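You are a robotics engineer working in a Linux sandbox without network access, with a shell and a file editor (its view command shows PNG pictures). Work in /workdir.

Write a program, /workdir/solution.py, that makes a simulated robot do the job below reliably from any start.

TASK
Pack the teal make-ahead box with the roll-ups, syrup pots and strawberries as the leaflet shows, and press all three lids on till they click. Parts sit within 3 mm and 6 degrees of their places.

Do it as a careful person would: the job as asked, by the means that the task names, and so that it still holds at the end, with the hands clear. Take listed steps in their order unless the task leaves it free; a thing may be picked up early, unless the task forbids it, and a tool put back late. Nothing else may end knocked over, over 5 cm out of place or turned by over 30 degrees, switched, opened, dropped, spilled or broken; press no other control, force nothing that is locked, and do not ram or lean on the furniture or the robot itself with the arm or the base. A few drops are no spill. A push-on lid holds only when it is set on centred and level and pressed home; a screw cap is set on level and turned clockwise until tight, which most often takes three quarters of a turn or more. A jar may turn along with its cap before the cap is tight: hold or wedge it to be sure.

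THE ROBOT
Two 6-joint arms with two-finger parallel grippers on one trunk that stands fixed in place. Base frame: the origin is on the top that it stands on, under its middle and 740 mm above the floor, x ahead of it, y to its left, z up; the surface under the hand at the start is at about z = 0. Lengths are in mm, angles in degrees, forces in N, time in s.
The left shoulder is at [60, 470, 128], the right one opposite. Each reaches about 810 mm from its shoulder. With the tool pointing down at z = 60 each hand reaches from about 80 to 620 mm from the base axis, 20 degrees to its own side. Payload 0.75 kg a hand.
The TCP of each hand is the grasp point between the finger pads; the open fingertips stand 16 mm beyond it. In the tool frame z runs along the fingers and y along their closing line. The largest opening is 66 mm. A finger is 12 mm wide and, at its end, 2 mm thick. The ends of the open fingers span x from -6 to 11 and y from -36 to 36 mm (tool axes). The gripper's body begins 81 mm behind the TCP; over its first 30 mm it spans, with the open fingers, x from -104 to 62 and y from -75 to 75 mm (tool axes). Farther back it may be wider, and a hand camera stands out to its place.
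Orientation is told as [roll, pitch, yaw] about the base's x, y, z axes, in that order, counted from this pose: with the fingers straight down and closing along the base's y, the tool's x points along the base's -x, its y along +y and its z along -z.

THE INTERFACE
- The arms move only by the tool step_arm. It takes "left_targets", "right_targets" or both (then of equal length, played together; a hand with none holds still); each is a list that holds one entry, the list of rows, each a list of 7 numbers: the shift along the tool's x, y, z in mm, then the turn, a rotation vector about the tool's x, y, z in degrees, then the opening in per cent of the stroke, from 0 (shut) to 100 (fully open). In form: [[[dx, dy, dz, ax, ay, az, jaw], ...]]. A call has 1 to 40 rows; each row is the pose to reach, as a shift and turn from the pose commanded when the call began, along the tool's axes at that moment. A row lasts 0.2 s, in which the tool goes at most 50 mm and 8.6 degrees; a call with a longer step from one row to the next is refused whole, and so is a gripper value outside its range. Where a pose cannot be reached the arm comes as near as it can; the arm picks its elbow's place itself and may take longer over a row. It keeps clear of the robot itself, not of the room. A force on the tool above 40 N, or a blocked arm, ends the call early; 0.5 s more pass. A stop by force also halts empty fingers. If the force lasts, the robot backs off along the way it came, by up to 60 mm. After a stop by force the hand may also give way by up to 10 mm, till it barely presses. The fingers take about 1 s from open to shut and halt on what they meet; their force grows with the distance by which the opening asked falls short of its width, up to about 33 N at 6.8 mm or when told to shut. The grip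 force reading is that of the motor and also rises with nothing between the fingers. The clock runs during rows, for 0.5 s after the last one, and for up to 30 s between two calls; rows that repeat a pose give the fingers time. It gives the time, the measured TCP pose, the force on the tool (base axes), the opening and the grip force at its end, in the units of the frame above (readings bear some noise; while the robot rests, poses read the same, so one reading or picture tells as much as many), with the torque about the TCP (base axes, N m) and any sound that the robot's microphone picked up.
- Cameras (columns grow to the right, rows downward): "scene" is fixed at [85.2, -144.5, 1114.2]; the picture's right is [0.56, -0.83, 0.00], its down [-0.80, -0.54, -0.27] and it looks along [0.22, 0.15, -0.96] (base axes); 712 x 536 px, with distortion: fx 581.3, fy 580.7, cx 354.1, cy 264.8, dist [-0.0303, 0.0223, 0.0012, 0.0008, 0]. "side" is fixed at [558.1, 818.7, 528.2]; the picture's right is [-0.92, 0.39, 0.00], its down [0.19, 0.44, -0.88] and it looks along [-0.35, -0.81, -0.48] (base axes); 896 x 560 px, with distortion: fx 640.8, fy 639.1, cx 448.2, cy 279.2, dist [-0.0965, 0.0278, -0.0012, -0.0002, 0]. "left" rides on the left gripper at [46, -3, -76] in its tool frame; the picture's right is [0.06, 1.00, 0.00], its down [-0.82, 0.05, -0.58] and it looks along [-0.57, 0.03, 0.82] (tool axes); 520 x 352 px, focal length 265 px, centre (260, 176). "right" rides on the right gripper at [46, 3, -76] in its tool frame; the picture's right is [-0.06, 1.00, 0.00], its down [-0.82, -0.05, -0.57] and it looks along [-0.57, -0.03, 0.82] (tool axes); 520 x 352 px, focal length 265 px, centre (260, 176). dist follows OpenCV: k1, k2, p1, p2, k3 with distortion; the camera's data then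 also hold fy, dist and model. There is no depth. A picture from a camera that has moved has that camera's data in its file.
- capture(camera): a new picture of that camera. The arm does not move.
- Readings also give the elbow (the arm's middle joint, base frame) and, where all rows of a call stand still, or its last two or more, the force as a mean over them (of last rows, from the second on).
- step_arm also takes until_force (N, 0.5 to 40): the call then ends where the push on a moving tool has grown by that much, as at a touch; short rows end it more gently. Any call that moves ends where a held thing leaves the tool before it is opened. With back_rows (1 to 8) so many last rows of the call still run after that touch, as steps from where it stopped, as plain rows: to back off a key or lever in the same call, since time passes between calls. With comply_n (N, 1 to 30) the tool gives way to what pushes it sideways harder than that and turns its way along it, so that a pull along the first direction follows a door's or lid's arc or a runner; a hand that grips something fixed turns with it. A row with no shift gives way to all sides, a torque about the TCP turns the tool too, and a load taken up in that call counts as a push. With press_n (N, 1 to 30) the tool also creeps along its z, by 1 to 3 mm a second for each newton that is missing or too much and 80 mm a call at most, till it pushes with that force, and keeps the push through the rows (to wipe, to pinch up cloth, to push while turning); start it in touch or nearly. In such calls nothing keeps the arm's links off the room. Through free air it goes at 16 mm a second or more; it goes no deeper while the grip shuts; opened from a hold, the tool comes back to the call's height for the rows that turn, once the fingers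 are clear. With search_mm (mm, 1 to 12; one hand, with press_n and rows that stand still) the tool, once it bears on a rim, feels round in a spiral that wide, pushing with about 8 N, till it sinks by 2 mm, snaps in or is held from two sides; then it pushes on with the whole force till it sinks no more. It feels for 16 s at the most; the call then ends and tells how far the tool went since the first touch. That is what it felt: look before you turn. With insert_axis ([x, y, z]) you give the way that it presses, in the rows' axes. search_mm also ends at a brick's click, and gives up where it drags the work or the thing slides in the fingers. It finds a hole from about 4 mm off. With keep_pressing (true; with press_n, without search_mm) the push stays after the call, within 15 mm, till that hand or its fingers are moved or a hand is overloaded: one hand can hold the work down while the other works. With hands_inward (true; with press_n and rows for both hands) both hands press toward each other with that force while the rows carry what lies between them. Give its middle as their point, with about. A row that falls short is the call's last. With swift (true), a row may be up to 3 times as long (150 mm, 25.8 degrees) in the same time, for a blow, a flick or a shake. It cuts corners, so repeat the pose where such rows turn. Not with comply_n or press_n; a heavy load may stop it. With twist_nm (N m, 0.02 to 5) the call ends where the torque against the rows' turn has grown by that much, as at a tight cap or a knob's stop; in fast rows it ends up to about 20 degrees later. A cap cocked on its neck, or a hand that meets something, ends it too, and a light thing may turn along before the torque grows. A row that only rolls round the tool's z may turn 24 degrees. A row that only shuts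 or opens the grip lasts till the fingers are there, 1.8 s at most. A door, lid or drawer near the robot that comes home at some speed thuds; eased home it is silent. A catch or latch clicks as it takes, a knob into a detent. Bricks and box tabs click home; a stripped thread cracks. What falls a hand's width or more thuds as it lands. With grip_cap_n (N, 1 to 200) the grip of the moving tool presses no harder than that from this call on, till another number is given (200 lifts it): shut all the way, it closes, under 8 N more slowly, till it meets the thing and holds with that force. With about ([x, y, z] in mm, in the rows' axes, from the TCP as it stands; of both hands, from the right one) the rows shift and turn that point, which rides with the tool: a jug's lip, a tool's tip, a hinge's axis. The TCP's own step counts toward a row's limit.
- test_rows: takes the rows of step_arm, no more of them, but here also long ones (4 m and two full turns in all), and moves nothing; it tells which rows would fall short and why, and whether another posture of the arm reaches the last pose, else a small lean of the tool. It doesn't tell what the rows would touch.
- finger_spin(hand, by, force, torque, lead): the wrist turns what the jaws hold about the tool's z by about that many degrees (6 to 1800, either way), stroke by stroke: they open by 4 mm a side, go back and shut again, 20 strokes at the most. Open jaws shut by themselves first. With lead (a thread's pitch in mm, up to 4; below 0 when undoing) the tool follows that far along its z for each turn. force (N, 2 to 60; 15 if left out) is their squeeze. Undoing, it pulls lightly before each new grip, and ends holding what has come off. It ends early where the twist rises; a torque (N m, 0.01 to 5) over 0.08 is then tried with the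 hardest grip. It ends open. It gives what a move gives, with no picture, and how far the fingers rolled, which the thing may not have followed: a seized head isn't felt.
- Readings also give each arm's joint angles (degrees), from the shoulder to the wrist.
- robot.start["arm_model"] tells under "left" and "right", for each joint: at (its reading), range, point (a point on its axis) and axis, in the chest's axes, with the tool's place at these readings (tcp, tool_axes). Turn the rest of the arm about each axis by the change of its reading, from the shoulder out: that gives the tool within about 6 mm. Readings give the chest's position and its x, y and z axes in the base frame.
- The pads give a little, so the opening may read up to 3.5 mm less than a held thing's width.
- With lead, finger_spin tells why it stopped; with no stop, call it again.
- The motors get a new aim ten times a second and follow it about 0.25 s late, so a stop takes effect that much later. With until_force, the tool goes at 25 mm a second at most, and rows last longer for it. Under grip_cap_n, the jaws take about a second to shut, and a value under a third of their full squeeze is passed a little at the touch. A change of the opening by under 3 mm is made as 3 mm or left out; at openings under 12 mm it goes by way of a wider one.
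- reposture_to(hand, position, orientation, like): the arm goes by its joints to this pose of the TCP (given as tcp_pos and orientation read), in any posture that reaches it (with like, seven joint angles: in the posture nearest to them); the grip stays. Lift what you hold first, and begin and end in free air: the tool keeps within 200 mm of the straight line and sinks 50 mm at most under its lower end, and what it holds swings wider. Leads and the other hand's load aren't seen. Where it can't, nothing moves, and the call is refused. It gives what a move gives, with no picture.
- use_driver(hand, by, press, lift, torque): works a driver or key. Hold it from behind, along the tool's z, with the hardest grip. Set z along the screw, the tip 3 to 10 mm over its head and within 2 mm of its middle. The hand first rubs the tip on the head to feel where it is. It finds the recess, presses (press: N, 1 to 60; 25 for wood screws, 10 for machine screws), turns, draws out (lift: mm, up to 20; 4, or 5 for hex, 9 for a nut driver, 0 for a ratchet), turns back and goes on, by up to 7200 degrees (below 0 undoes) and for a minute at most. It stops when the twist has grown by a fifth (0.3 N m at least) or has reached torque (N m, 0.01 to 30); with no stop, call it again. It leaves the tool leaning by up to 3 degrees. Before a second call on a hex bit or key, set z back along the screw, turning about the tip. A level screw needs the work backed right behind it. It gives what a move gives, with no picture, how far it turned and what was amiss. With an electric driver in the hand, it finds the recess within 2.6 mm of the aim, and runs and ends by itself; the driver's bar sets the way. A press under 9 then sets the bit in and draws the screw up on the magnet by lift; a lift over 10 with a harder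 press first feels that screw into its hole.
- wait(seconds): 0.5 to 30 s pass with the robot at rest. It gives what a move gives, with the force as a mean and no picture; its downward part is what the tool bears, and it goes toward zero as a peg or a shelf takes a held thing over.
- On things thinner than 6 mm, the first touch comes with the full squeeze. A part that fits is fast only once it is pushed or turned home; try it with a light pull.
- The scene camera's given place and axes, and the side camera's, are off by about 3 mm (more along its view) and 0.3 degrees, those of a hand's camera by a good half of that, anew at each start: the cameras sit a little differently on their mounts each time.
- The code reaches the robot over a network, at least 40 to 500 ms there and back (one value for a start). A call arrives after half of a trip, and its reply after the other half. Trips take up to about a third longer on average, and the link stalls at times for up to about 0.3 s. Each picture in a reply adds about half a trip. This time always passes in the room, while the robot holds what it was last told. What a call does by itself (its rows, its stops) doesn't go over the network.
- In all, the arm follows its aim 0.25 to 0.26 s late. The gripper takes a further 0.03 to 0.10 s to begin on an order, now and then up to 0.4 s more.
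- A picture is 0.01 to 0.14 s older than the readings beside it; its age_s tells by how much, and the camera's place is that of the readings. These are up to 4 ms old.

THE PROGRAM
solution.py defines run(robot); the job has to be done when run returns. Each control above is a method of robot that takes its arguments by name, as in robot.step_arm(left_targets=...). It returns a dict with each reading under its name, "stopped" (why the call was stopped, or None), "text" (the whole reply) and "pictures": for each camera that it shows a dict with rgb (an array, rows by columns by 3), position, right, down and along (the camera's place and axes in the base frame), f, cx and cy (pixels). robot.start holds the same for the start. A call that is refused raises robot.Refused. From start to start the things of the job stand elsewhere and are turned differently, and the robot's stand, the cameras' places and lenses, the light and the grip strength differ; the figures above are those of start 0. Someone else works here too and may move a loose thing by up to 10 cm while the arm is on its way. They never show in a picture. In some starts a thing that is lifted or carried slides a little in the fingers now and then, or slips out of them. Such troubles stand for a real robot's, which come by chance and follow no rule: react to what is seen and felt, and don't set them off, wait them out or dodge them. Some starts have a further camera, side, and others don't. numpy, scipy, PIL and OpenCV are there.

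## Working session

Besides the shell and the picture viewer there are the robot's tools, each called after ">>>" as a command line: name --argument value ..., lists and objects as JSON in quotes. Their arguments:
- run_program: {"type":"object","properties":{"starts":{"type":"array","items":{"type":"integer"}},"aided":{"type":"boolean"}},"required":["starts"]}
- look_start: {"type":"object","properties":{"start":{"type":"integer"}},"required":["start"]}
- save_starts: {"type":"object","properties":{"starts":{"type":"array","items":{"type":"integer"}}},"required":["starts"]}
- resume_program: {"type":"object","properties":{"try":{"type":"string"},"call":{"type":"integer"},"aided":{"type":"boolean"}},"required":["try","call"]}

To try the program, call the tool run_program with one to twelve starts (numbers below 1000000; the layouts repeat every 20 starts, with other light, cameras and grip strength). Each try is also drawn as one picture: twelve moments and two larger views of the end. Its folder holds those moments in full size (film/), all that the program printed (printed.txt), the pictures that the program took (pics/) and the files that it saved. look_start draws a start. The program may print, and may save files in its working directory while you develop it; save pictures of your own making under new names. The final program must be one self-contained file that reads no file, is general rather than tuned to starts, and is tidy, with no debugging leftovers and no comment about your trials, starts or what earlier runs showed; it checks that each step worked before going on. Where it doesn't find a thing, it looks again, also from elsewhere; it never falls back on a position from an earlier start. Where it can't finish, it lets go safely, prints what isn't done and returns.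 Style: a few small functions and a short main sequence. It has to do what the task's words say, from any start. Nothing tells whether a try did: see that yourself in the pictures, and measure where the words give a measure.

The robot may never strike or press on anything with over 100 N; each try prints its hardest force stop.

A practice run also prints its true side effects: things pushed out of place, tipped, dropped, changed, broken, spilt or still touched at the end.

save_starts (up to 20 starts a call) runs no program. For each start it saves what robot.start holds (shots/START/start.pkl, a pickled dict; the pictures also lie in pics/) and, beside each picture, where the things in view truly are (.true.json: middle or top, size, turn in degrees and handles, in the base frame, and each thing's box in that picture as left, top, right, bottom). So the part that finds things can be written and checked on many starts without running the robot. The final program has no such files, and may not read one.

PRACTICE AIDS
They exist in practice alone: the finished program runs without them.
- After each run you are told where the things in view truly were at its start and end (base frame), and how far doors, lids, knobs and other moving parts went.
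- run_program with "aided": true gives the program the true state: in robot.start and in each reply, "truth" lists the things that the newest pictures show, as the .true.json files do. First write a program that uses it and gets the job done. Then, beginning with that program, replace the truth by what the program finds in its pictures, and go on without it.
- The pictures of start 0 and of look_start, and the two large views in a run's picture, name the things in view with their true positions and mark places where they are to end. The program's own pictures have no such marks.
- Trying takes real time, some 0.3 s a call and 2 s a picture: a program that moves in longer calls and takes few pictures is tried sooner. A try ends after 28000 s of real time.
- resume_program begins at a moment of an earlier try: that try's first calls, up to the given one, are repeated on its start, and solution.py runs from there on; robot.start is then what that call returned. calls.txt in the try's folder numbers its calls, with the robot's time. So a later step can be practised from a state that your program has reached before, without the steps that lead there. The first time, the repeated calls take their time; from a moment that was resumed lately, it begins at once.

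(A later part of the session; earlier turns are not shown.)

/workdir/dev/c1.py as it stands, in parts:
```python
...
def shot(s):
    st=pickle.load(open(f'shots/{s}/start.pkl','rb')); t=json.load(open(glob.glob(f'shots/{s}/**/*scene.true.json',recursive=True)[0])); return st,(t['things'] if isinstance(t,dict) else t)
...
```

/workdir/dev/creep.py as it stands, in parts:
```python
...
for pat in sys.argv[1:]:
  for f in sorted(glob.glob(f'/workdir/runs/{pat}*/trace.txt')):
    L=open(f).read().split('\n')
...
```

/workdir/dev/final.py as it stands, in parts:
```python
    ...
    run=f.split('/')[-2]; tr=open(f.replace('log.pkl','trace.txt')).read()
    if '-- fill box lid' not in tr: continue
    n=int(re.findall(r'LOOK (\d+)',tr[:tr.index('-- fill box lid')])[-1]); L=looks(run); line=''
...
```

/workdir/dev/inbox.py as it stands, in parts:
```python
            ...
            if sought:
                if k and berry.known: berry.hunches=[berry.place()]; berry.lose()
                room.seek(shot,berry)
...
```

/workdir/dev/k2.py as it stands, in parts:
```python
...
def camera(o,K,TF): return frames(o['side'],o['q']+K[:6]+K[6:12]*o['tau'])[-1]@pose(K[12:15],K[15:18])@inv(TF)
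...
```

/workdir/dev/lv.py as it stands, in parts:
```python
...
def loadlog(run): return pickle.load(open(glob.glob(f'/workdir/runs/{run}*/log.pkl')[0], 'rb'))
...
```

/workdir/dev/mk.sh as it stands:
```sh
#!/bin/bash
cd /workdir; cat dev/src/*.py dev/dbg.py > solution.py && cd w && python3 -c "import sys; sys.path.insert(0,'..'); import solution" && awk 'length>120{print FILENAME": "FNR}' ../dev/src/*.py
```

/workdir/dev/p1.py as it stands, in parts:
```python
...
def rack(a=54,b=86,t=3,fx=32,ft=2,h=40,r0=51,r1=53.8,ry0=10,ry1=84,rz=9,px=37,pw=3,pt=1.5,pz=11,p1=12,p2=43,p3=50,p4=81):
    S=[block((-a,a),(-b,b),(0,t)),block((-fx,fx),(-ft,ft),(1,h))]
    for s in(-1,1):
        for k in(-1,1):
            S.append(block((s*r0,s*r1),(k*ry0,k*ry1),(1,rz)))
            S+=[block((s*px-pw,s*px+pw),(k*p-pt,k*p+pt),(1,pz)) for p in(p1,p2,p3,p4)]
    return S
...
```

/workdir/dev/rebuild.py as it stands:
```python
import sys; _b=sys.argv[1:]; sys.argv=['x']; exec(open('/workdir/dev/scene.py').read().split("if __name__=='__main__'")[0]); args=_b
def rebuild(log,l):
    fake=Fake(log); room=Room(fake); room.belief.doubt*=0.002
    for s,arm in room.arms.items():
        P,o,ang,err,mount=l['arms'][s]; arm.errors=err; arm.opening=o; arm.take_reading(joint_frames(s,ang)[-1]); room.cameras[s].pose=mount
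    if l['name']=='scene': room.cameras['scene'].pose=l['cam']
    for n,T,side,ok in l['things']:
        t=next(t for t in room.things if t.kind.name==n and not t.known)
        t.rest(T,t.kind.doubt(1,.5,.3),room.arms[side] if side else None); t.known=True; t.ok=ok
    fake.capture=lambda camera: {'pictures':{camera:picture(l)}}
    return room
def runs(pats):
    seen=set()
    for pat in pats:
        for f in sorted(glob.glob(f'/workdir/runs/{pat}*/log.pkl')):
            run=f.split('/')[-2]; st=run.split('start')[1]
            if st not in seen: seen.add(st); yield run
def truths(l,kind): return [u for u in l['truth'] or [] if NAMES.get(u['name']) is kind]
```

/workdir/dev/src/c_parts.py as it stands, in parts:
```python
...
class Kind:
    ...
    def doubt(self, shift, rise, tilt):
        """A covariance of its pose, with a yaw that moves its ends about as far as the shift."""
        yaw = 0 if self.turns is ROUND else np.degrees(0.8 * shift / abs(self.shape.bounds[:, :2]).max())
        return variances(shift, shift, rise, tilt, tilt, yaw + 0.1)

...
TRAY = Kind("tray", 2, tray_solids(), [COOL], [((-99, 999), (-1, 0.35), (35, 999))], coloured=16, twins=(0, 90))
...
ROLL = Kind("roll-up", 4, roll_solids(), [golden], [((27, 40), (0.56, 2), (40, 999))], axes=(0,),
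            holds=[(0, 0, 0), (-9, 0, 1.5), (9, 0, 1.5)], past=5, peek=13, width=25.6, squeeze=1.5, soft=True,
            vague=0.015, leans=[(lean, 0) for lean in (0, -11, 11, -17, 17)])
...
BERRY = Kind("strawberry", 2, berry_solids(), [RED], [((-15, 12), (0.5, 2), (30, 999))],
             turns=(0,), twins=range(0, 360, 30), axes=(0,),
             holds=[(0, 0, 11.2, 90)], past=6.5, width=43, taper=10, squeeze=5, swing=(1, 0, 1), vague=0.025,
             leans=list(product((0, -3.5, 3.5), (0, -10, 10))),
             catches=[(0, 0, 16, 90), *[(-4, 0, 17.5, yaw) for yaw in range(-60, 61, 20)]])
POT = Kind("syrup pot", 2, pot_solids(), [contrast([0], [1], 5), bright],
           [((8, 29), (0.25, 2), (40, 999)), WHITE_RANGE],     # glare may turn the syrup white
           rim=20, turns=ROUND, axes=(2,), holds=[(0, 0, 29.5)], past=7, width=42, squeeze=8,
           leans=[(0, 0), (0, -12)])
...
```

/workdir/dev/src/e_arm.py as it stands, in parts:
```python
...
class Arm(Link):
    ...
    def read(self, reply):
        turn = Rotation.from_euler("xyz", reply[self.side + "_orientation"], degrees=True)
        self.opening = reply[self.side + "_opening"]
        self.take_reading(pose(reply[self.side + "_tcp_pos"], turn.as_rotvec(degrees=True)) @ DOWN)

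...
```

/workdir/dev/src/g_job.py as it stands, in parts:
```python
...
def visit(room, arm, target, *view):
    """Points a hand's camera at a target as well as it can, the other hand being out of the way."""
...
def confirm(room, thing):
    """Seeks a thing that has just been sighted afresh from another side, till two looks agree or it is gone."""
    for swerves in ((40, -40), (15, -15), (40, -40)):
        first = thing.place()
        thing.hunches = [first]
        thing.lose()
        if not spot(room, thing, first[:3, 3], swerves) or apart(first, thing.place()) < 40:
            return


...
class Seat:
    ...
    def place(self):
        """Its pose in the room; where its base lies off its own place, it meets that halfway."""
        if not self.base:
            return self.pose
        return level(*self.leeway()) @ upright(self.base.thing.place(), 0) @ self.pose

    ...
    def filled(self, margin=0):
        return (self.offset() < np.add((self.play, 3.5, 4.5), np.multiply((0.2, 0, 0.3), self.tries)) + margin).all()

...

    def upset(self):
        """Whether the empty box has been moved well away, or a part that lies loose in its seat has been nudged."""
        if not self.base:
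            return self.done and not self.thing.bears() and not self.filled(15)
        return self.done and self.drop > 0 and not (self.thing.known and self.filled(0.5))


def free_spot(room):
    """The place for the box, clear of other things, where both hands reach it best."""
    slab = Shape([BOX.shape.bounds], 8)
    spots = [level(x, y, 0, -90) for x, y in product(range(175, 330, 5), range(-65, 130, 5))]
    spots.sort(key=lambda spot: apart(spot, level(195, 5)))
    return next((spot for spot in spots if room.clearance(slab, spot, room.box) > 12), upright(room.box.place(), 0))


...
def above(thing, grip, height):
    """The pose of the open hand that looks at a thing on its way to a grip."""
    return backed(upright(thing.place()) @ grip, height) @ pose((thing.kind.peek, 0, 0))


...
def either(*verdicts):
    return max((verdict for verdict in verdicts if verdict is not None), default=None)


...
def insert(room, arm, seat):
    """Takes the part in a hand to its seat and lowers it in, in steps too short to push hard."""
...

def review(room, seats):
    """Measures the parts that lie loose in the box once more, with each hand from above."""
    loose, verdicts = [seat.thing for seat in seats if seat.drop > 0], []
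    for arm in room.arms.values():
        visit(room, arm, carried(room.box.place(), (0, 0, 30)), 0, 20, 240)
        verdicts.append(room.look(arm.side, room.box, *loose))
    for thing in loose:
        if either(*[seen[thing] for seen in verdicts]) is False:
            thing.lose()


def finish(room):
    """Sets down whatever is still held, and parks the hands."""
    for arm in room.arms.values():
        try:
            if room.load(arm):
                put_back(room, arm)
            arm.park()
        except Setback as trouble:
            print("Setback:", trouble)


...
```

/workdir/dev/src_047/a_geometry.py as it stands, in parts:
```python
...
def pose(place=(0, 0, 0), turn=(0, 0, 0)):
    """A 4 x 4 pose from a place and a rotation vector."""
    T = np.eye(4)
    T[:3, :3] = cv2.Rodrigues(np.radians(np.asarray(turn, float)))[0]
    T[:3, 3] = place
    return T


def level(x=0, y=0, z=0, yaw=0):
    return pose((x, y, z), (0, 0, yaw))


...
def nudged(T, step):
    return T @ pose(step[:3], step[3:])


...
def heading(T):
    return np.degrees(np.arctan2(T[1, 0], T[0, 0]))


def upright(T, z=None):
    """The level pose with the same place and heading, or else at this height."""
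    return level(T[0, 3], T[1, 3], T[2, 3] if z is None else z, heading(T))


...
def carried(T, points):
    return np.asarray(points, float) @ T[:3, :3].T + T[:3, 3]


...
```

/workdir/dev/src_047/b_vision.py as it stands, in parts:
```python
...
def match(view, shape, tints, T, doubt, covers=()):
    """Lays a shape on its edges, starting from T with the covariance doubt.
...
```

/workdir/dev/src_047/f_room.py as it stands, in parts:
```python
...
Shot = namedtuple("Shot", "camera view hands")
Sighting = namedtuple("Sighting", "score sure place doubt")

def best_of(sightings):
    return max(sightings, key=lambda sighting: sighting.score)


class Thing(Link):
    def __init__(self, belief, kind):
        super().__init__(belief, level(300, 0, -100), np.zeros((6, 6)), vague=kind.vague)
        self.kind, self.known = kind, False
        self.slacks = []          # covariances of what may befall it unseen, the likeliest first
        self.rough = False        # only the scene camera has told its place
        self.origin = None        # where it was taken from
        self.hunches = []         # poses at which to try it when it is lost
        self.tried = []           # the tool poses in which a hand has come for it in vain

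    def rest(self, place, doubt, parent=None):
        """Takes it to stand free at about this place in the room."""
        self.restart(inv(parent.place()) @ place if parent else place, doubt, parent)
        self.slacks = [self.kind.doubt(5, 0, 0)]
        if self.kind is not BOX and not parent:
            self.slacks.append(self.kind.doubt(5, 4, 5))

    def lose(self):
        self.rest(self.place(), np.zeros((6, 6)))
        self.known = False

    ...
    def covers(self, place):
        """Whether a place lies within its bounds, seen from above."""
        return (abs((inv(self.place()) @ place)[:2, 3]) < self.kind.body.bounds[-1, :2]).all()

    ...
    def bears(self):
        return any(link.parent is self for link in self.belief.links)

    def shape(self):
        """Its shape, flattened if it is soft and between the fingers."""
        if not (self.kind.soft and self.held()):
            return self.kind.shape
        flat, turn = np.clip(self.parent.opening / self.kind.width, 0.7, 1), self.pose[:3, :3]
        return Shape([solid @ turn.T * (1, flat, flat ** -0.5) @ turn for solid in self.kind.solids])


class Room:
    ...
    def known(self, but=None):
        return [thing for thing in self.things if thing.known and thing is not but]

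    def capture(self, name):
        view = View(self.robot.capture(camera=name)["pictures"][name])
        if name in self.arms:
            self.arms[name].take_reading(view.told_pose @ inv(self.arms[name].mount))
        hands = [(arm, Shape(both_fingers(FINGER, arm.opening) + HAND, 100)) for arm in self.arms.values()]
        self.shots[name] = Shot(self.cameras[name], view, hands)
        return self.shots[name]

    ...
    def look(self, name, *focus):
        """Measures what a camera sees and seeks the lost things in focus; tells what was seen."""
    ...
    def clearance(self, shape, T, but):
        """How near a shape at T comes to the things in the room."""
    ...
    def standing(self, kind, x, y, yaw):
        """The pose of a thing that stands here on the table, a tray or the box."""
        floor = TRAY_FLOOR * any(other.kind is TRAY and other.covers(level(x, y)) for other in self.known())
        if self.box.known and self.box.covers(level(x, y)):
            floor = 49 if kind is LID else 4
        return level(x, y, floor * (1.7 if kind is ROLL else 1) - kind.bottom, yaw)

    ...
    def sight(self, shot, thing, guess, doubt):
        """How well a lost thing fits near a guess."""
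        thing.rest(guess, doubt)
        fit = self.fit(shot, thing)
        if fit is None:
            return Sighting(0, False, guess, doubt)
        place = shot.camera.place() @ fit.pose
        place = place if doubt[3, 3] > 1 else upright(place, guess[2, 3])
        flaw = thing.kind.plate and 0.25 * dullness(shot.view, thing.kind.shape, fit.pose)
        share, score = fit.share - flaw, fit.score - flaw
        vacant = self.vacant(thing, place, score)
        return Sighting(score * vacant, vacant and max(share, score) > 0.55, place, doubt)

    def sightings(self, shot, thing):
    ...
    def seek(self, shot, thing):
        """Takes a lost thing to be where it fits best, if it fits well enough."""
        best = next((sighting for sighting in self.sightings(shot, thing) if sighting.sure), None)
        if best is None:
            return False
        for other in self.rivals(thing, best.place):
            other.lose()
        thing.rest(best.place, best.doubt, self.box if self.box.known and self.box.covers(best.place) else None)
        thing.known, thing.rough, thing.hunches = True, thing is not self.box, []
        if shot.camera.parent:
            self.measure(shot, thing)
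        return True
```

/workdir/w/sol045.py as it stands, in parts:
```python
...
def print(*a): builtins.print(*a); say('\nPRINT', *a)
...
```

```bash
cd /workdir; cat > dev/inbox2.py <<'E'
"""scores of floor and heap guesses at the true place of things sought in the box"""
exec(open('/workdir/dev/rebuild.py').read())
import re,os
for f in [f for pat in args for f in sorted(glob.glob(f'/workdir/runs/{pat}*/log.pkl'))]:
    run=f.split('/')[-2]; L=None; last=None
    for line in open(f'/workdir/runs/{run}/trace.txt'):
        m=re.match(r'LOOK (\d+) #\d+ (left|right).*SOUGHT ([a-z -]+) \(([-\d.]+) ([-\d.]+)',line)
        if not m or m[3] in('box','box lid','tray'): continue
        L=L or {l['n']:l for l in loadlog(run) if l['kind']=='look'}
        l=L[int(m[1])]; kind=KIND[m[3]]; p=np.array([m[4],m[5]],float)
        try: room=rebuild(loadlog(run) if last!=run else log,l)
        except Exception as e: continue
        if last!=run: log=loadlog(run); last=run
        thing=min((t for t in room.known() if t.kind is kind),key=lambda t:norm(t.place()[:2,3]-p))
        tb=[t for t in l['truth'] or [] if t['name']=='make-ahead box']; c=truths(l,kind)
        if not(room.box.known and room.box.covers(thing.place()) and tb and c): continue
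        for t in room.known():
            if t is not room.box and t.kind is not TRAY and room.box.covers(t.place()): t.rest(t.place(),t.kind.doubt(.3,.3,.2),room.box)
        F=upright(room.box.place(),0)@inv(level(*tb[0]['centre'][:2],0,tb[0]['yaw']))
        u=min(c,key=lambda u:norm(carried(F,u['centre'])[:2]-p)); q=carried(F,u['centre']); yaw=heading(thing.place())
        thing.lose(); thing.origin=level(); shot=room.capture(l['name']); eye=shot.camera.place()[:3,3]; mid=kind.shape.bounds.mean(0)[2]
        floor=room.standing(kind,*q[:2],yaw); ray=(eye-q)/(eye-q)[2]; floor=pose(ray*(floor[2,3]+mid-q[2])*(1,1,0))@floor; out=[]
        for h,d in [(0,kind.doubt(5,2.5 if kind is ROLL else .4,.2))]+[(h,kind.doubt(5,5,8)) for h in (0,16,32,48)]:
            g=pose(ray*h)@floor
            s=best_of(room.sight(shot,thing,g@level(yaw=y),d) for y in ([0,-30,30] if kind is BERRY else [0]))
            out.append('%.2f z%+.0f c%+.0f'%(s.score,s.place[2,3]-floor[2,3],room.clearance(kind.shape,s.place,thing)))
        print(run,l['n'],kind.name[:6],'true %+.0f tilt %d'%(q[2]-mid-floor[2,3],u['tilt']),'|',' | '.join(out),flush=True)
E
(python3 dev/inbox2.py 047_start1 047_start7 047_start8 047_start9 > w/a.txt &) ; python3 dev/inbox2.py 03 040 041 042 043 044 045 > w/b.txt; sleep 20; cat w/b.txt | awk 'NR%1==0' | cut -c1-170 | head -70; echo; awk 'NR%2==0' w/a.txt
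```

```text
030_start60 208 strawb true -1 tilt 44 | 0.70 z+0 c-1 | 0.71 z+1 c-1 | 0.70 z+8 c+3 | 0.58 z+26 c-5 | 0.44 z+46 c+7
030_start60 209 strawb true -1 tilt 44 | 0.86 z+0 c-0 | 0.86 z+0 c-0 | 0.84 z+5 c+3 | 0.56 z+28 c-3 | 0.44 z+45 c+7
031_start61 157 syrup  true +6 tilt 70 | 0.45 z+0 c-3 | 0.45 z-1 c-4 | 0.47 z+14 c-1 | 0.41 z+28 c-4 | 0.34 z+49 c-5
031_start61 159 syrup  true +6 tilt 70 | 0.48 z+0 c-2 | 0.45 z-1 c-3 | 0.44 z+15 c-1 | 0.36 z+32 c-6 | 0.35 z+48 c-5
031_start61 160 syrup  true +6 tilt 70 | 0.41 z+0 c-1 | 0.43 z-1 c-2 | 0.36 z+15 c-1 | 0.37 z+34 c-7 | 0.32 z+46 c-7
031_start61 164 syrup  true +6 tilt 70 | 0.43 z+0 c-2 | 0.45 z+1 c-3 | 0.44 z+14 c-1 | 0.38 z+28 c-4 | 0.29 z+47 c-6
031_start61 166 syrup  true +6 tilt 70 | 0.47 z+0 c-2 | 0.44 z-0 c-3 | 0.43 z+14 c-1 | 0.40 z+29 c-4 | 0.34 z+48 c-5
031_start61 168 syrup  true +6 tilt 70 | 0.43 z+0 c-2 | 0.43 z-1 c-3 | 0.37 z+14 c-1 | 0.35 z+31 c-6 | 0.34 z+49 c-4
031_start61 169 syrup  true +5 tilt 70 | 0.41 z+0 c-1 | 0.46 z-3 c-3 | 0.39 z+14 c-1 | 0.38 z+32 c-6 | 0.33 z+46 c-7
031_start61 185 syrup  true +6 tilt 99 | 0.33 z+0 c-6 | 0.37 z-0 c-6 | 0.35 z+14 c+2 | 0.38 z+36 c+5 | 0.41 z+51 c-1
031_start61 188 syrup  true +6 tilt 99 | 0.56 z+0 c-3 | 0.60 z+1 c-3 | 0.60 z+13 c+3 | 0.46 z+30 c+10 | 0.36 z+45 c+10
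031_start61 192 syrup  true +6 tilt 99 | 0.37 z+0 c-3 | 0.39 z-3 c-4 | 0.43 z+12 c+2 | 0.34 z+27 c-7 | 0.34 z+43 c-4
031_start61 193 syrup  true +6 tilt 99 | 0.45 z+0 c-3 | 0.48 z+0 c-2 | 0.50 z+13 c+3 | 0.42 z+30 c+10 | 0.37 z+49 c+9
031_start61 199 syrup  true +6 tilt 99 | 0.54 z+0 c-3 | 0.56 z+1 c-3 | 0.56 z+14 c+3 | 0.45 z+30 c+10 | 0.32 z+44 c+12
031_start61 201 syrup  true +6 tilt 99 | 0.39 z+0 c-7 | 0.43 z+2 c-5 | 0.43 z+18 c+5 | 0.44 z+33 c-4 | 0.32 z+47 c-5
031_start61 204 syrup  true +6 tilt 99 | 0.38 z+0 c-6 | 0.40 z-3 c-5 | 0.33 z+14 c+2 | 0.32 z+29 c-9 | 0.36 z+42 c-5
031_start61 205 syrup  true +6 tilt 99 | 0.50 z+0 c-3 | 0.53 z+0 c-2 | 0.50 z+15 c+4 | 0.43 z+29 c+13 | 0.37 z+47 c+10
031_start61 211 syrup  true +6 tilt 99 | 0.51 z+0 c-3 | 0.54 z+1 c-3 | 0.57 z+14 c+3 | 0.43 z+29 c+11 | 0.35 z+44 c+13
031_start61 213 syrup  true +6 tilt 99 | 0.35 z+0 c-6 | 0.36 z-0 c-6 | 0.42 z+17 c+3 | 0.48 z+33 c-2 | 0.36 z+48 c-5
031_start61 216 syrup  true +6 tilt 99 | 0.35 z+0 c-6 | 0.41 z+0 c-6 | 0.33 z+14 c+5 | 0.35 z+29 c-8 | 0.32 z+43 c-5
031_start61 217 syrup  true +6 tilt 99 | 0.44 z+0 c-3 | 0.48 z-0 c-2 | 0.44 z+17 c+5 | 0.37 z+28 c+11 | 0.35 z+48 c+10
031_start61 223 syrup  true +6 tilt 99 | 0.53 z+0 c-3 | 0.58 z+2 c-3 | 0.58 z+14 c+2 | 0.45 z+30 c+11 | 0.35 z+44 c+13
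031_start61 227 syrup  true +6 tilt 99 | 0.41 z+0 c-7 | 0.42 z-2 c-7 | 0.39 z+12 c+2 | 0.36 z+27 c-7 | 0.36 z+43 c-4
031_start61 228 syrup  true +6 tilt 99 | 0.48 z+0 c-3 | 0.51 z+1 c-2 | 0.50 z+13 c+3 | 0.42 z+28 c+10 | 0.36 z+48 c+9
032_start60 248 strawb true -1 tilt 0 | 0.81 z+0 c+1 | 0.84 z+1 c+1 | 0.78 z+12 c-5 | 0.52 z+29 c-8 | 0.38 z+45 c+8
032_start60 249 strawb true -1 tilt 0 | 0.83 z+0 c-0 | 0.84 z+4 c-0 | 0.79 z+12 c-4 | 0.64 z+27 c-8 | 0.53 z+39 c+2
032_start73 191 strawb true +26 tilt 98 | 0.00 z+0 c-13 | 0.00 z+0 c-13 | 0.80 z+25 c-5 | 0.78 z+31 c-1 | 0.68 z+41 c+2
032_start73 192 strawb true +26 tilt 98 | 0.00 z+0 c-12 | 0.00 z+0 c-12 | 0.67 z+26 c-1 | 0.73 z+34 c-0 | 0.64 z+44 c+1
032_start73 196 strawb true +26 tilt 98 | 0.00 z+0 c-14 | 0.00 z+0 c-14 | 0.69 z+24 c-7 | 0.71 z+30 c-1 | 0.62 z+39 c-0
032_start73 197 strawb true +26 tilt 98 | 0.00 z+0 c-10 | 0.00 z+0 c-10 | 0.77 z+26 c-5 | 0.66 z+32 c+0 | 0.62 z+41 c+4
032_start73 204 strawb true +30 tilt 113 | 0.00 z+0 c-13 | 0.00 z+0 c-13 | 0.54 z+25 c-5 | 0.63 z+37 c+4 | 0.62 z+48 c+8
032_start73 205 strawb true +30 tilt 113 | 0.00 z+0 c-11 | 0.00 z+0 c-11 | 0.70 z+27 c-1 | 0.75 z+31 c-2 | 0.63 z+44 c+5
032_start73 212 strawb true +28 tilt 122 | 0.00 z+0 c-15 | 0.00 z+0 c-15 | 0.37 z+22 c-7 | 0.61 z+31 c+1 | 0.48 z+46 c+6
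032_start73 213 strawb true +28 tilt 122 | 0.00 z+0 c-5 | 0.00 z+0 c-5 | 0.73 z+25 c-3 | 0.80 z+36 c-2 | 0.76 z+43 c+1
037_start72 125 roll-u true +1 tilt 15 | 0.76 z+0 c-1 | 0.75 z-0 c-1 | 0.76 z+15 c-1 | 0.55 z+28 c-11 | 0.47 z+40 c-2
037_start72 126 roll-u true +1 tilt 15 | 0.75 z+0 c-1 | 0.76 z-4 c-1 | 0.71 z+16 c+1 | 0.71 z+26 c-4 | 0.55 z+35 c-2
037_start72 140 roll-u true +1 tilt 15 | 0.79 z+0 c-2 | 0.79 z-1 c-2 | 0.76 z+14 c-1 | 0.52 z+30 c-11 | 0.37 z+45 c+3
037_start72 141 roll-u true +1 tilt 15 | 0.77 z+0 c-2 | 0.78 z-1 c-2 | 0.65 z+14 c+0 | 0.49 z+32 c-6 | 0.46 z+47 c-1
037_start72 231 roll-u true +1 tilt 15 | 0.77 z+0 c-2 | 0.78 z-0 c-2 | 0.78 z+14 c-2 | 0.54 z+25 c-7 | 0.38 z+47 c+4
037_start72 232 roll-u true +1 tilt 15 | 0.74 z+0 c-1 | 0.77 z-3 c-1 | 0.71 z+14 c+0 | 0.70 z+30 c-6 | 0.46 z+47 c-1
039_start88 192 strawb true -1 tilt 29 | 0.79 z+0 c+1 | 0.80 z-0 c+1 | 0.76 z+7 c+4 | 0.56 z+29 c-8 | 0.44 z+46 c+7
039_start88 193 strawb true -1 tilt 29 | 0.68 z+0 c+1 | 0.69 z+1 c+1 | 0.71 z+7 c+3 | 0.55 z+29 c-2 | 0.41 z+47 c+8
039_start88 210 strawb true +1 tilt 24 | 0.84 z+0 c-6 | 0.93 z-0 c-5 | 0.87 z+9 c+0 | 0.71 z+24 c-9 | 0.44 z+45 c+6
039_start88 211 strawb true +1 tilt 24 | 0.79 z+0 c-3 | 0.80 z+2 c-2 | 0.78 z+8 c+1 | 0.63 z+21 c-3 | 0.51 z+41 c+2
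039_start91 34 long d true +0 tilt 0 | 0.89 z+0 c-0 | 0.90 z+1 c-0 | 0.78 z+16 c-2 | 0.72 z+31 c-2 | 0.66 z+48 c-1
039_start91 35 long d true +0 tilt 0 | 0.92 z+0 c+0 | 0.93 z+0 c-0 | 0.78 z+16 c-1 | 0.72 z+31 c-2 | 0.66 z+47 c-1
044_start110 228 roll-u true +1 tilt 13 | 0.53 z+0 c-1 | 0.53 z+3 c+0 | 0.59 z+17 c+0 | 0.52 z+28 c-4 | 0.28 z+50 c+1
044_start110 229 roll-u true +1 tilt 13 | 0.57 z+0 c-4 | 0.61 z-8 c-5 | 0.47 z+17 c+2 | 0.46 z+28 c+1 | 0.50 z+49 c+2
045_start120 176 strawb true -1 tilt 110 | 0.89 z+0 c-4 | 0.91 z+5 c-0 | 0.88 z+10 c+4 | 0.75 z+19 c+4 | 0.56 z+47 c+9
045_start120 177 strawb true -1 tilt 110 | 0.80 z+0 c-5 | 0.81 z+4 c-2 | 0.79 z+8 c+2 | 0.54 z+34 c+1 | 0.52 z+44 c+2
045_start120 202 strawb true -6 tilt 127 | 0.96 z+0 c+1 | 0.99 z+4 c+2 | 0.97 z+8 c+4 | 0.68 z+28 c-6 | 0.54 z+47 c+9
045_start120 203 strawb true -6 tilt 127 | 0.93 z+0 c-0 | 0.94 z+2 c+0 | 0.86 z+8 c+4 | 0.74 z+26 c-6 | 0.49 z+52 c+14

047_start1 189 strawb true +11 tilt 83 | 0.84 z+0 c-9 | 0.87 z+10 c+0 | 0.89 z+17 c+2 | 0.84 z+24 c-2 | 0.56 z+31 c-1
047_start1 194 strawb true +11 tilt 83 | 0.87 z+0 c-9 | 0.91 z+9 c-0 | 0.91 z+16 c+2 | 0.84 z+24 c-2 | 0.51 z+44 c+6
047_start1 199 strawb true +11 tilt 83 | 0.86 z+0 c-9 | 0.86 z+8 c-1 | 0.90 z+15 c+3 | 0.83 z+21 c-1 | 0.43 z+51 c+12
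047_start1 215 strawb true -0 tilt 53 | 0.91 z+0 c-2 | 0.93 z+6 c+0 | 0.92 z+11 c+3 | 0.82 z+17 c+3 | 0.56 z+47 c+9
047_start1 221 strawb true -1 tilt 39 | 0.89 z+0 c-1 | 0.86 z+1 c-1 | 0.87 z+9 c+1 | 0.67 z+18 c+1 | 0.57 z+42 c+4
047_start1 243 strawb true -1 tilt 3 | 0.87 z+0 c+0 | 0.86 z-2 c-1 | 0.82 z+10 c+1 | 0.77 z+26 c-11 | 0.45 z+43 c+5
047_start1 249 strawb true -1 tilt 40 | 0.91 z+0 c+1 | 0.93 z+1 c+0 | 0.89 z+6 c+3 | 0.76 z+26 c-8 | 0.38 z+51 c+13
047_start1 266 strawb true +2 tilt 29 | 0.96 z+0 c-7 | 0.96 z+7 c-4 | 0.97 z+13 c-7 | 0.89 z+21 c-10 | 0.50 z+46 c+5
047_start1 272 strawb true +1 tilt 45 | 0.87 z+0 c-8 | 0.90 z+5 c-3 | 0.91 z+11 c-2 | 0.73 z+24 c-6 | 0.51 z+43 c+4
047_start1 277 strawb true +1 tilt 45 | 0.89 z+0 c-8 | 0.91 z+4 c-3 | 0.90 z+10 c-0 | 0.59 z+29 c-5 | 0.50 z+43 c+3
047_start1 291 strawb true +1 tilt 39 | 0.74 z+0 c-3 | 0.74 z+2 c-2 | 0.74 z+14 c+5 | 0.65 z+22 c+1 | 0.47 z+47 c+6
047_start7 176 strawb true -1 tilt 62 | 0.79 z+0 c+0 | 0.78 z+1 c+1 | 0.78 z+8 c+2 | 0.68 z+26 c-2 | 0.46 z+42 c-1
047_start7 189 strawb true -0 tilt 99 | 0.62 z+0 c+1 | 0.63 z-1 c+0 | 0.78 z+20 c-2 | 0.55 z+34 c-7 | 0.46 z+52 c+6
047_start7 219 strawb true -1 tilt 40 | 0.88 z+0 c+1 | 0.89 z+3 c+0 | 0.76 z+15 c-2 | 0.44 z+34 c-12 | 0.39 z+43 c-3
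047_start7 232 strawb true -1 tilt 39 | 0.87 z+0 c-1 | 0.87 z+1 c-1 | 0.80 z+12 c-2 | 0.34 z+33 c-12 | 0.33 z+45 c-1
047_start7 238 strawb true -1 tilt 39 | 0.89 z+0 c-0 | 0.88 z+1 c-0 | 0.71 z+13 c-2 | 0.00 z+28 c-11 | 0.27 z+44 c-2
047_start8 197 strawb true -1 tilt 18 | 0.82 z+0 c+0 | 0.85 z+6 c+1 | 0.87 z+13 c+3 | 0.81 z+20 c-1 | 0.47 z+41 c+4
047_start8 203 strawb true -1 tilt 0 | 0.87 z+0 c+0 | 0.91 z+2 c+1 | 0.84 z+14 c-5 | 0.65 z+28 c-10 | 0.48 z+42 c+3
047_start8 209 strawb true -1 tilt 0 | 0.85 z+0 c-0 | 0.88 z+4 c+1 | 0.85 z+11 c-4 | 0.67 z+26 c-10 | 0.50 z+41 c+3
047_start8 217 strawb true -1 tilt 18 | 0.88 z+0 c+1 | 0.89 z+1 c+1 | 0.84 z+9 c-2 | 0.51 z+31 c-7 | 0.45 z+45 c+6
047_start8 234 strawb true -1 tilt 18 | 0.73 z+0 c-0 | 0.77 z-1 c-1 | 0.72 z+10 c+1 | 0.60 z+29 c-9 | 0.39 z+38 c-1
047_start8 247 strawb true -1 tilt 29 | 0.88 z+0 c-0 | 0.90 z+4 c+1 | 0.93 z+9 c-4 | 0.66 z+26 c-11 | 0.42 z+48 c+10
047_start9 188 strawb true +2 tilt 20 | 0.91 z+0 c-3 | 0.91 z+2 c-1 | 0.71 z+17 c-3 | 0.35 z+33 c-13 | 0.42 z+46 c+2
047_start9 201 strawb true +1 tilt 32 | 0.99 z+0 c-2 | 0.99 z+9 c+2 | 0.99 z+15 c+5 | 0.96 z+22 c-0 | 0.51 z+44 c-0
047_start9 207 strawb true +2 tilt 35 | 0.94 z+0 c-4 | 0.96 z+7 c-0 | 0.98 z+12 c+4 | 0.86 z+20 c+1 | 0.48 z+47 c+2
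047_start9 213 strawb true +2 tilt 39 | 0.96 z+0 c-6 | 0.98 z+8 c-1 | 0.98 z+14 c+5 | 0.93 z+22 c-1 | 0.49 z+42 c-4
047_start9 227 strawb true +2 tilt 46 | 0.94 z+0 c-5 | 0.98 z+3 c-4 | 0.96 z+13 c-2 | 0.65 z+23 c-6 | 0.45 z+41 c-6
047_start9 233 strawb true -1 tilt 29 | 1.00 z+0 c+1 | 1.00 z+3 c-0 | 0.99 z+14 c-2 | 0.92 z+17 c-3 | 0.57 z+42 c-4
047_start9 259 strawb true -1 tilt 0 | 1.00 z+0 c+2 | 1.00 z-1 c+0 | 0.89 z+15 c-2 | 0.55 z+34 c-11 | 0.57 z+40 c-6
```

```bash
cd /workdir; cat > dev/e5.py <<'E'
import sys; sys.path.insert(0,'/workdir/dev'); from ed import *
sub('f_room','''        self.origin = None        # where it was taken from
''','''        self.perched = False      # it was found lying on other things, at a height that is still unsure
        self.origin = None        # where it was taken from
''')
sub('f_room','''        place = place if doubt[3, 3] > 1 else upright(place, guess[2, 3])
''','''        perched = doubt[3, 3] > 1
        place = place if perched else upright(place, guess[2, 3])
''')
sub('f_room','''        return Sighting(score * vacant, vacant and max(share, score) > 0.55, place, doubt)
''','''        return Sighting(score * vacant - 0.08 * perched, vacant and max(share, score) > 0.55, place, doubt, perched)
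''')
sub('f_room',"return Sighting(0, False, guess, doubt)","return Sighting(0, False, guess, doubt, False)")
sub('f_room','"score sure place doubt")','"score sure place doubt perched")')
sub('f_room',"        thing.known, thing.rough, thing.hunches = True, thing is not self.box, []\n","        thing.known, thing.rough, thing.perched, thing.hunches = True, thing is not self.box, best.perched, []\n")
sub('g_job',"        thing.hunches = [first]\n","        thing.hunches = [] if thing.perched else [first]\n")
E
python3 dev/e5.py; sed -i 's/berry.hunches=\[berry.place()\]; berry.lose()/berry.hunches=[] if berry.perched else [berry.place()]; berry.lose()/' dev/inbox.py
(python3 dev/inbox.py 047_start3 047_start4 047_start9 > w/a.txt &); cat > dev/rev.py <<'E'
exec(open('/workdir/dev/rebuild.py').read())
import re
for f in [f for pat in args for f in sorted(glob.glob(f'/workdir/runs/{pat}*/trace.txt'))]:
    lines=open(f).read().split('\n'); k=[i for i,l in enumerate(lines) if l.startswith('-- fill box lid')]
    if not k: continue
    # the review is the last pair of looks whose focus holds the rack and the berries
    c=[l for l in lines[:k[0]] if l.startswith('LOOK') and re.search(r'rack( NO| \?\?)? <[^>]* [^>]*>',l) and re.search(r'strawberry( NO| \?\?)? <[^>]* [^>]*>',l)][-2:]
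    print(f.split('/')[-2],[[re.sub(' ERR.*','',p.strip()) for p in l.split('s:',1)[1].split(';') if re.search(r'(divider|pot lid) (NO|\?\?)',p)] for l in c],[sum('syrup pot NO' in p for p in l.split(';')) for l in c])
E
python3 dev/rev.py 043 044 045 047; python3 dev/inbox.py 047_start5 047_start8 047_start1;  cat w/a.txt
```

```text
043_start100 [[], []] [0, 0]
043_start101 [[], []] [0, 0]
043_start102 [[], ['pot lid ?? <0.50/0.50/0>']] [0, 0]
043_start103 [[], []] [0, 0]
043_start104 [[], []] [0, 0]
043_start105 [[], []] [0, 0]
043_start85 [[], []] [0, 0]
043_start95 [[], []] [0, 0]
043_start96 [[], []] [0, 0]
043_start98 [[], []] [0, 0]
043_start99 [[], []] [0, 0]
044_start106 [[], []] [0, 0]
044_start107 [[], []] [0, 0]
044_start108 [[], []] [0, 0]
044_start109 [[], []] [0, 0]
044_start110 [[], []] [0, 0]
044_start111 [[], []] [0, 0]
044_start112 [[], []] [0, 0]
044_start113 [[], []] [0, 0]
044_start114 [[], []] [0, 0]
044_start115 [[], []] [0, 0]
044_start117 [[], []] [0, 0]
044_start97 [[], []] [0, 0]
045_start101 [[], []] [0, 0]
045_start106 [[], []] [0, 0]
045_start116 [[], []] [0, 0]
045_start118 [[], []] [0, 0]
045_start119 [[], []] [0, 0]
045_start121 [[], []] [0, 0]
045_start122 [[], []] [0, 0]
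045_start123 [[], []] [0, 0]
045_start124 [[], []] [0, 0]
045_start125 [[], []] [0, 0]
045_start88 [[], []] [0, 0]
047_start0 [['long divider NO <0.02/0.05/0>'], ['long divider NO <0.32/0.32/2>', 'short divider ?? <0.42/0.48/13>']] [0, 0]
047_start1 [[], []] [0, 0]
047_start2 [[], []] [0, 0]
047_start3 [['long divider NO <0.02/0.04/0>'], ['long divider NO <0.29/0.28/4>']] [0, 0]
047_start4 [[], []] [0, 0]
047_start5 [[], ['pot lid NO <0.33/0.38/1>']] [0, 0]
047_start6 [[], []] [0, 0]
047_start7 [['pot lid NO <0.34/0.34/2>'], []] [0, 0]
047_start8 [[], []] [0, 0]
047_start9 [['long divider NO <0.04/0.07/0>'], ['long divider NO <0.32/0.30/1>']] [0, 0]
047_start5 182 true z 18.0 tilt 108 z errs [3, 20, 11, 11, 11] end [-2.  -3.9 10.6]
047_start5 187 true z 18.0 tilt 108 z errs [3, 21, 17, 15, 15, 13] end [-4.6 -4.7 12.6]
047_start5 204 true z 15.0 tilt 140 z errs [6, 6, 6, 6, 6, 6] end [0.7 2.2 5.7]
047_start5 215 true z 15.0 tilt 141 z errs [6, 6, 6, 6, 6, 6] end [0.8 1.8 5.7]
047_start5 237 true z 21.0 tilt 26 z errs [-1, -1, 0, 0, 0, 0] end [-0.6  1.  -0.4]
047_start5 243 true z 21.0 tilt 25 z errs [0, 0, 0, 0, 0, 0] end [-1.1  0.6 -0.4]
047_start5 249 true z 20.0 tilt 30 z errs [2, 2, 2, 2, 2, 2] end [-0.1  1.   2.1]
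047_start5 255 true z 20.0 tilt 39 z errs [0, 0, 0, 0, 0, 0] end [-1.3  0.2  0.5]
047_start5 261 true z 20.0 tilt 38 z errs [0, 1, 1, 1, 1, 1] end [-0.8  0.9  0.8]
047_start5 271 true z 20.0 tilt 38 z errs [1, 1, 1, 1, 1, 1] end [-1.2  0.3  0.7]
047_start5 277 true z 20.0 tilt 39 z errs [1, 1, 1, 1, 1, 1] end [-1.1  1.   0.8]
047_start5 291 true z 20.0 tilt 39 z errs [1, 1, 1, 1, 1, 1] end [-1.7 -0.1  0.8]
047_start5 310 true z 15.0 tilt 132 z errs [6, 6, 5, 6, 5, 5] end [-0.7  0.   5.5]
047_start5 316 true z 15.0 tilt 132 z errs [6, 6, 5, 6, 5, 6] end [-1.7  0.1  5.6]
047_start5 326 true z 15.0 tilt 132 z errs [6, 6, 5, 6, 5, 6] end [-1.6  0.6  5.6]
047_start8 196 true z 20.0 tilt 18 z errs [1, 1, 1, 1, 1, 1] end [2.3 1.6 0.7]
047_start8 202 true z 20.0 tilt 0 z errs [0, 0, 1, 1, 1, 1] end [1.1 0.3 0.6]
047_start8 208 true z 20.0 tilt 0 z errs [0, 1, 0, 1, 1, 1] end [0.8 0.1 0.6]
047_start8 216 true z 20.0 tilt 18 z errs [1, 1, 0, 1, 1, 1] end [0.7 1.  0.5]
047_start8 233 true z 20.0 tilt 18 z errs [1, 0, 1, 1, 0, 1] end [0.4 0.5 0.7]
047_start8 246 true z 20.0 tilt 29 z errs [1, 1, 0, 1, 1] end [0.6 1.2 0.5]
047_start1 188 true z 32.0 tilt 83 z errs [7, -10, -10, -9, -10] end [-2.2  1.4 -9.8]
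047_start1 193 true z 32.0 tilt 83 z errs [-10, -10, -10, -10, -10] end [-2.7  0.3 -9.8]
047_start1 198 true z 32.0 tilt 83 z errs [-10, -10, -10, -10, -10, -10] end [-4.1  0.5 -9.9]
047_start1 214 true z 21.0 tilt 53 z errs [1, 1, 1, 1, 1, 1] end [-1.3  3.1  1.3]
047_start1 220 true z 20.0 tilt 39 z errs [1, 1, 1, 1, 1, 1] end [-1.4  1.9  0.7]
047_start1 242 true z 20.0 tilt 3 z errs [0, 0, 1, 1, 1, 1] end [ 0.4 -0.   0.7]
047_start1 248 true z 20.0 tilt 40 z errs [0, 0, 1, 1, 1, 1] end [ 2.9 -0.   0.7]
047_start1 265 true z 23.0 tilt 29 z errs [-2, -2, -2, -2, -2, -2] end [-1.7  2.5 -2.5]
047_start1 271 true z 22.0 tilt 45 z errs [12, 0, 0, 0, 0] end [1.  2.6 0. ]
047_start1 276 true z 22.0 tilt 45 z errs [12, 0, 0, 0, 0, 0] end [ 0.1  2.2 -0. ]
047_start1 290 true z 22.0 tilt 39 z errs [0, 0, 0, 0, 0, 0] end [0.4 2.4 0.2]
32 after search |z|>5: 10 before grasp |z|>4: 10 median |xy| 1.7
047_start3 177 true z 20.0 tilt 29 z errs [1, 1, 1, 1, 1, 0] end [ 0.5 -0.3  0.5]
047_start3 183 true z 20.0 tilt 0 z errs [1, 1, 1, 1, 1, 1] end [-0.3 -0.4  0.5]
047_start3 192 true z 20.0 tilt 39 z errs [1, 1, 1, 1, 1, 1] end [-2.  -0.6  0.6]
047_start3 202 true z 20.0 tilt 39 z errs [1, 1, 1, 1, 1, 1] end [-1.1 -0.6  0.7]
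047_start3 208 true z 20.0 tilt 39 z errs [1, 1, 1, 1, 1, 1] end [-1.9 -0.5  0.6]
047_start3 218 true z 20.0 tilt 39 z errs [1, 1] end [-2.  -0.3  0.5]
047_start3 244 true z 21.0 tilt 32 z errs [1, 1, 1, 1, 1, 1] end [1.4 0.4 1. ]
047_start3 257 true z 21.0 tilt 31 z errs [0, 0, 0, 0, 0, 0] end [ 2.1  2.1 -0.5]
047_start4 179 true z 21.0 tilt 23 z errs [0, 0, 0, 0, 0, 0] end [-1.6  0.9 -0.4]
047_start4 206 true z 20.0 tilt 27 z errs [0, 0, 1, 1, 1, 1] end [-0.1  0.   0.6]
047_start4 212 true z 21.0 tilt 25 z errs [0, 0, 0, 0, 0, 0] end [-0.3 -0.3 -0.3]
047_start4 218 true z 21.0 tilt 24 z errs [0, 0, 0, 0, 0, 0] end [ 0.5 -0.1 -0.4]
047_start4 224 true z 21.0 tilt 22 z errs [0, 0, 0, 0, 0, 0] end [ 0.1  0.4 -0.3]
047_start4 230 true z 21.0 tilt 25 z errs [0, 0, 0, 0, 0, 0] end [ 0.9  0.7 -0.3]
047_start4 243 true z 20.0 tilt 39 z errs [1, 1, 1, 1, 1, 1] end [-0.5  1.4  0.6]
047_start4 249 true z 20.0 tilt 39 z errs [1, 1, 1, 1, 1, 1] end [-0.6  1.4  0.6]
047_start9 187 true z 23.0 tilt 20 z errs [-1, -1, -1, -1, -1, -1] end [ 2.1  0.3 -0.8]
047_start9 200 true z 22.0 tilt 32 z errs [17, 0, 0, 0, 0, 0] end [0.1 2.5 0.4]
047_start9 206 true z 23.0 tilt 35 z errs [16, -1, -1, -1, -1, -1] end [-0.1  1.8 -0.6]
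047_start9 212 true z 23.0 tilt 39 z errs [15, -1, -1, -1, -1, -1] end [ 0.8  2.4 -0.8]
047_start9 226 true z 23.0 tilt 46 z errs [19, -1, -1, -1, -1, -1] end [ 2.   2.2 -0.7]
047_start9 232 true z 20.0 tilt 29 z errs [1, 1, 1, 1, 1, 1] end [1.3 2.4 0.8]
047_start9 258 true z 20.0 tilt 0 z errs [1, 0, 0, 0, 0, 0] end [-0.  -0.5  0.4]
23 after search |z|>5: 0 before grasp |z|>4: 0 median |xy| 1.5
```

```bash
cd /workdir; cat > dev/e6.py <<'E'
import sys; sys.path.insert(0,'/workdir/dev'); from ed import *
cut('g_job','    def upset(self):','def free_spot(room):','''    def upset(self):
        """Whether the empty box has been moved well away, or a part is gone or, lying loose, has been nudged."""
        if not self.base:
            return self.done and not self.thing.bears() and not self.filled(15)
        return self.done and not (self.thing.known and (self.drop < 0 or self.filled(0.5)))


''')
cut('g_job','def review(room, seats):','def finish(room):','''def review(room, seats):
    """Measures what lies in the box once more, with each hand from above."""
    parts, verdicts = [seat for seat in seats if seat.base and seat.done], []
    for arm in room.arms.values():
        visit(room, arm, carried(room.box.place(), (0, 0, 30)), 0, 20, 240)
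        verdicts.append(room.look(arm.side, room.box, *[seat.thing for seat in parts if seat.drop > 0]))
    for seat in parts:
        if seat.kind is not POT and either(*[seen.get(seat.thing) for seen in verdicts]) is False:
            seat.thing.lose()


''')
E
python3 dev/e6.py; dev/mk.sh
```

```text
(no output)
```

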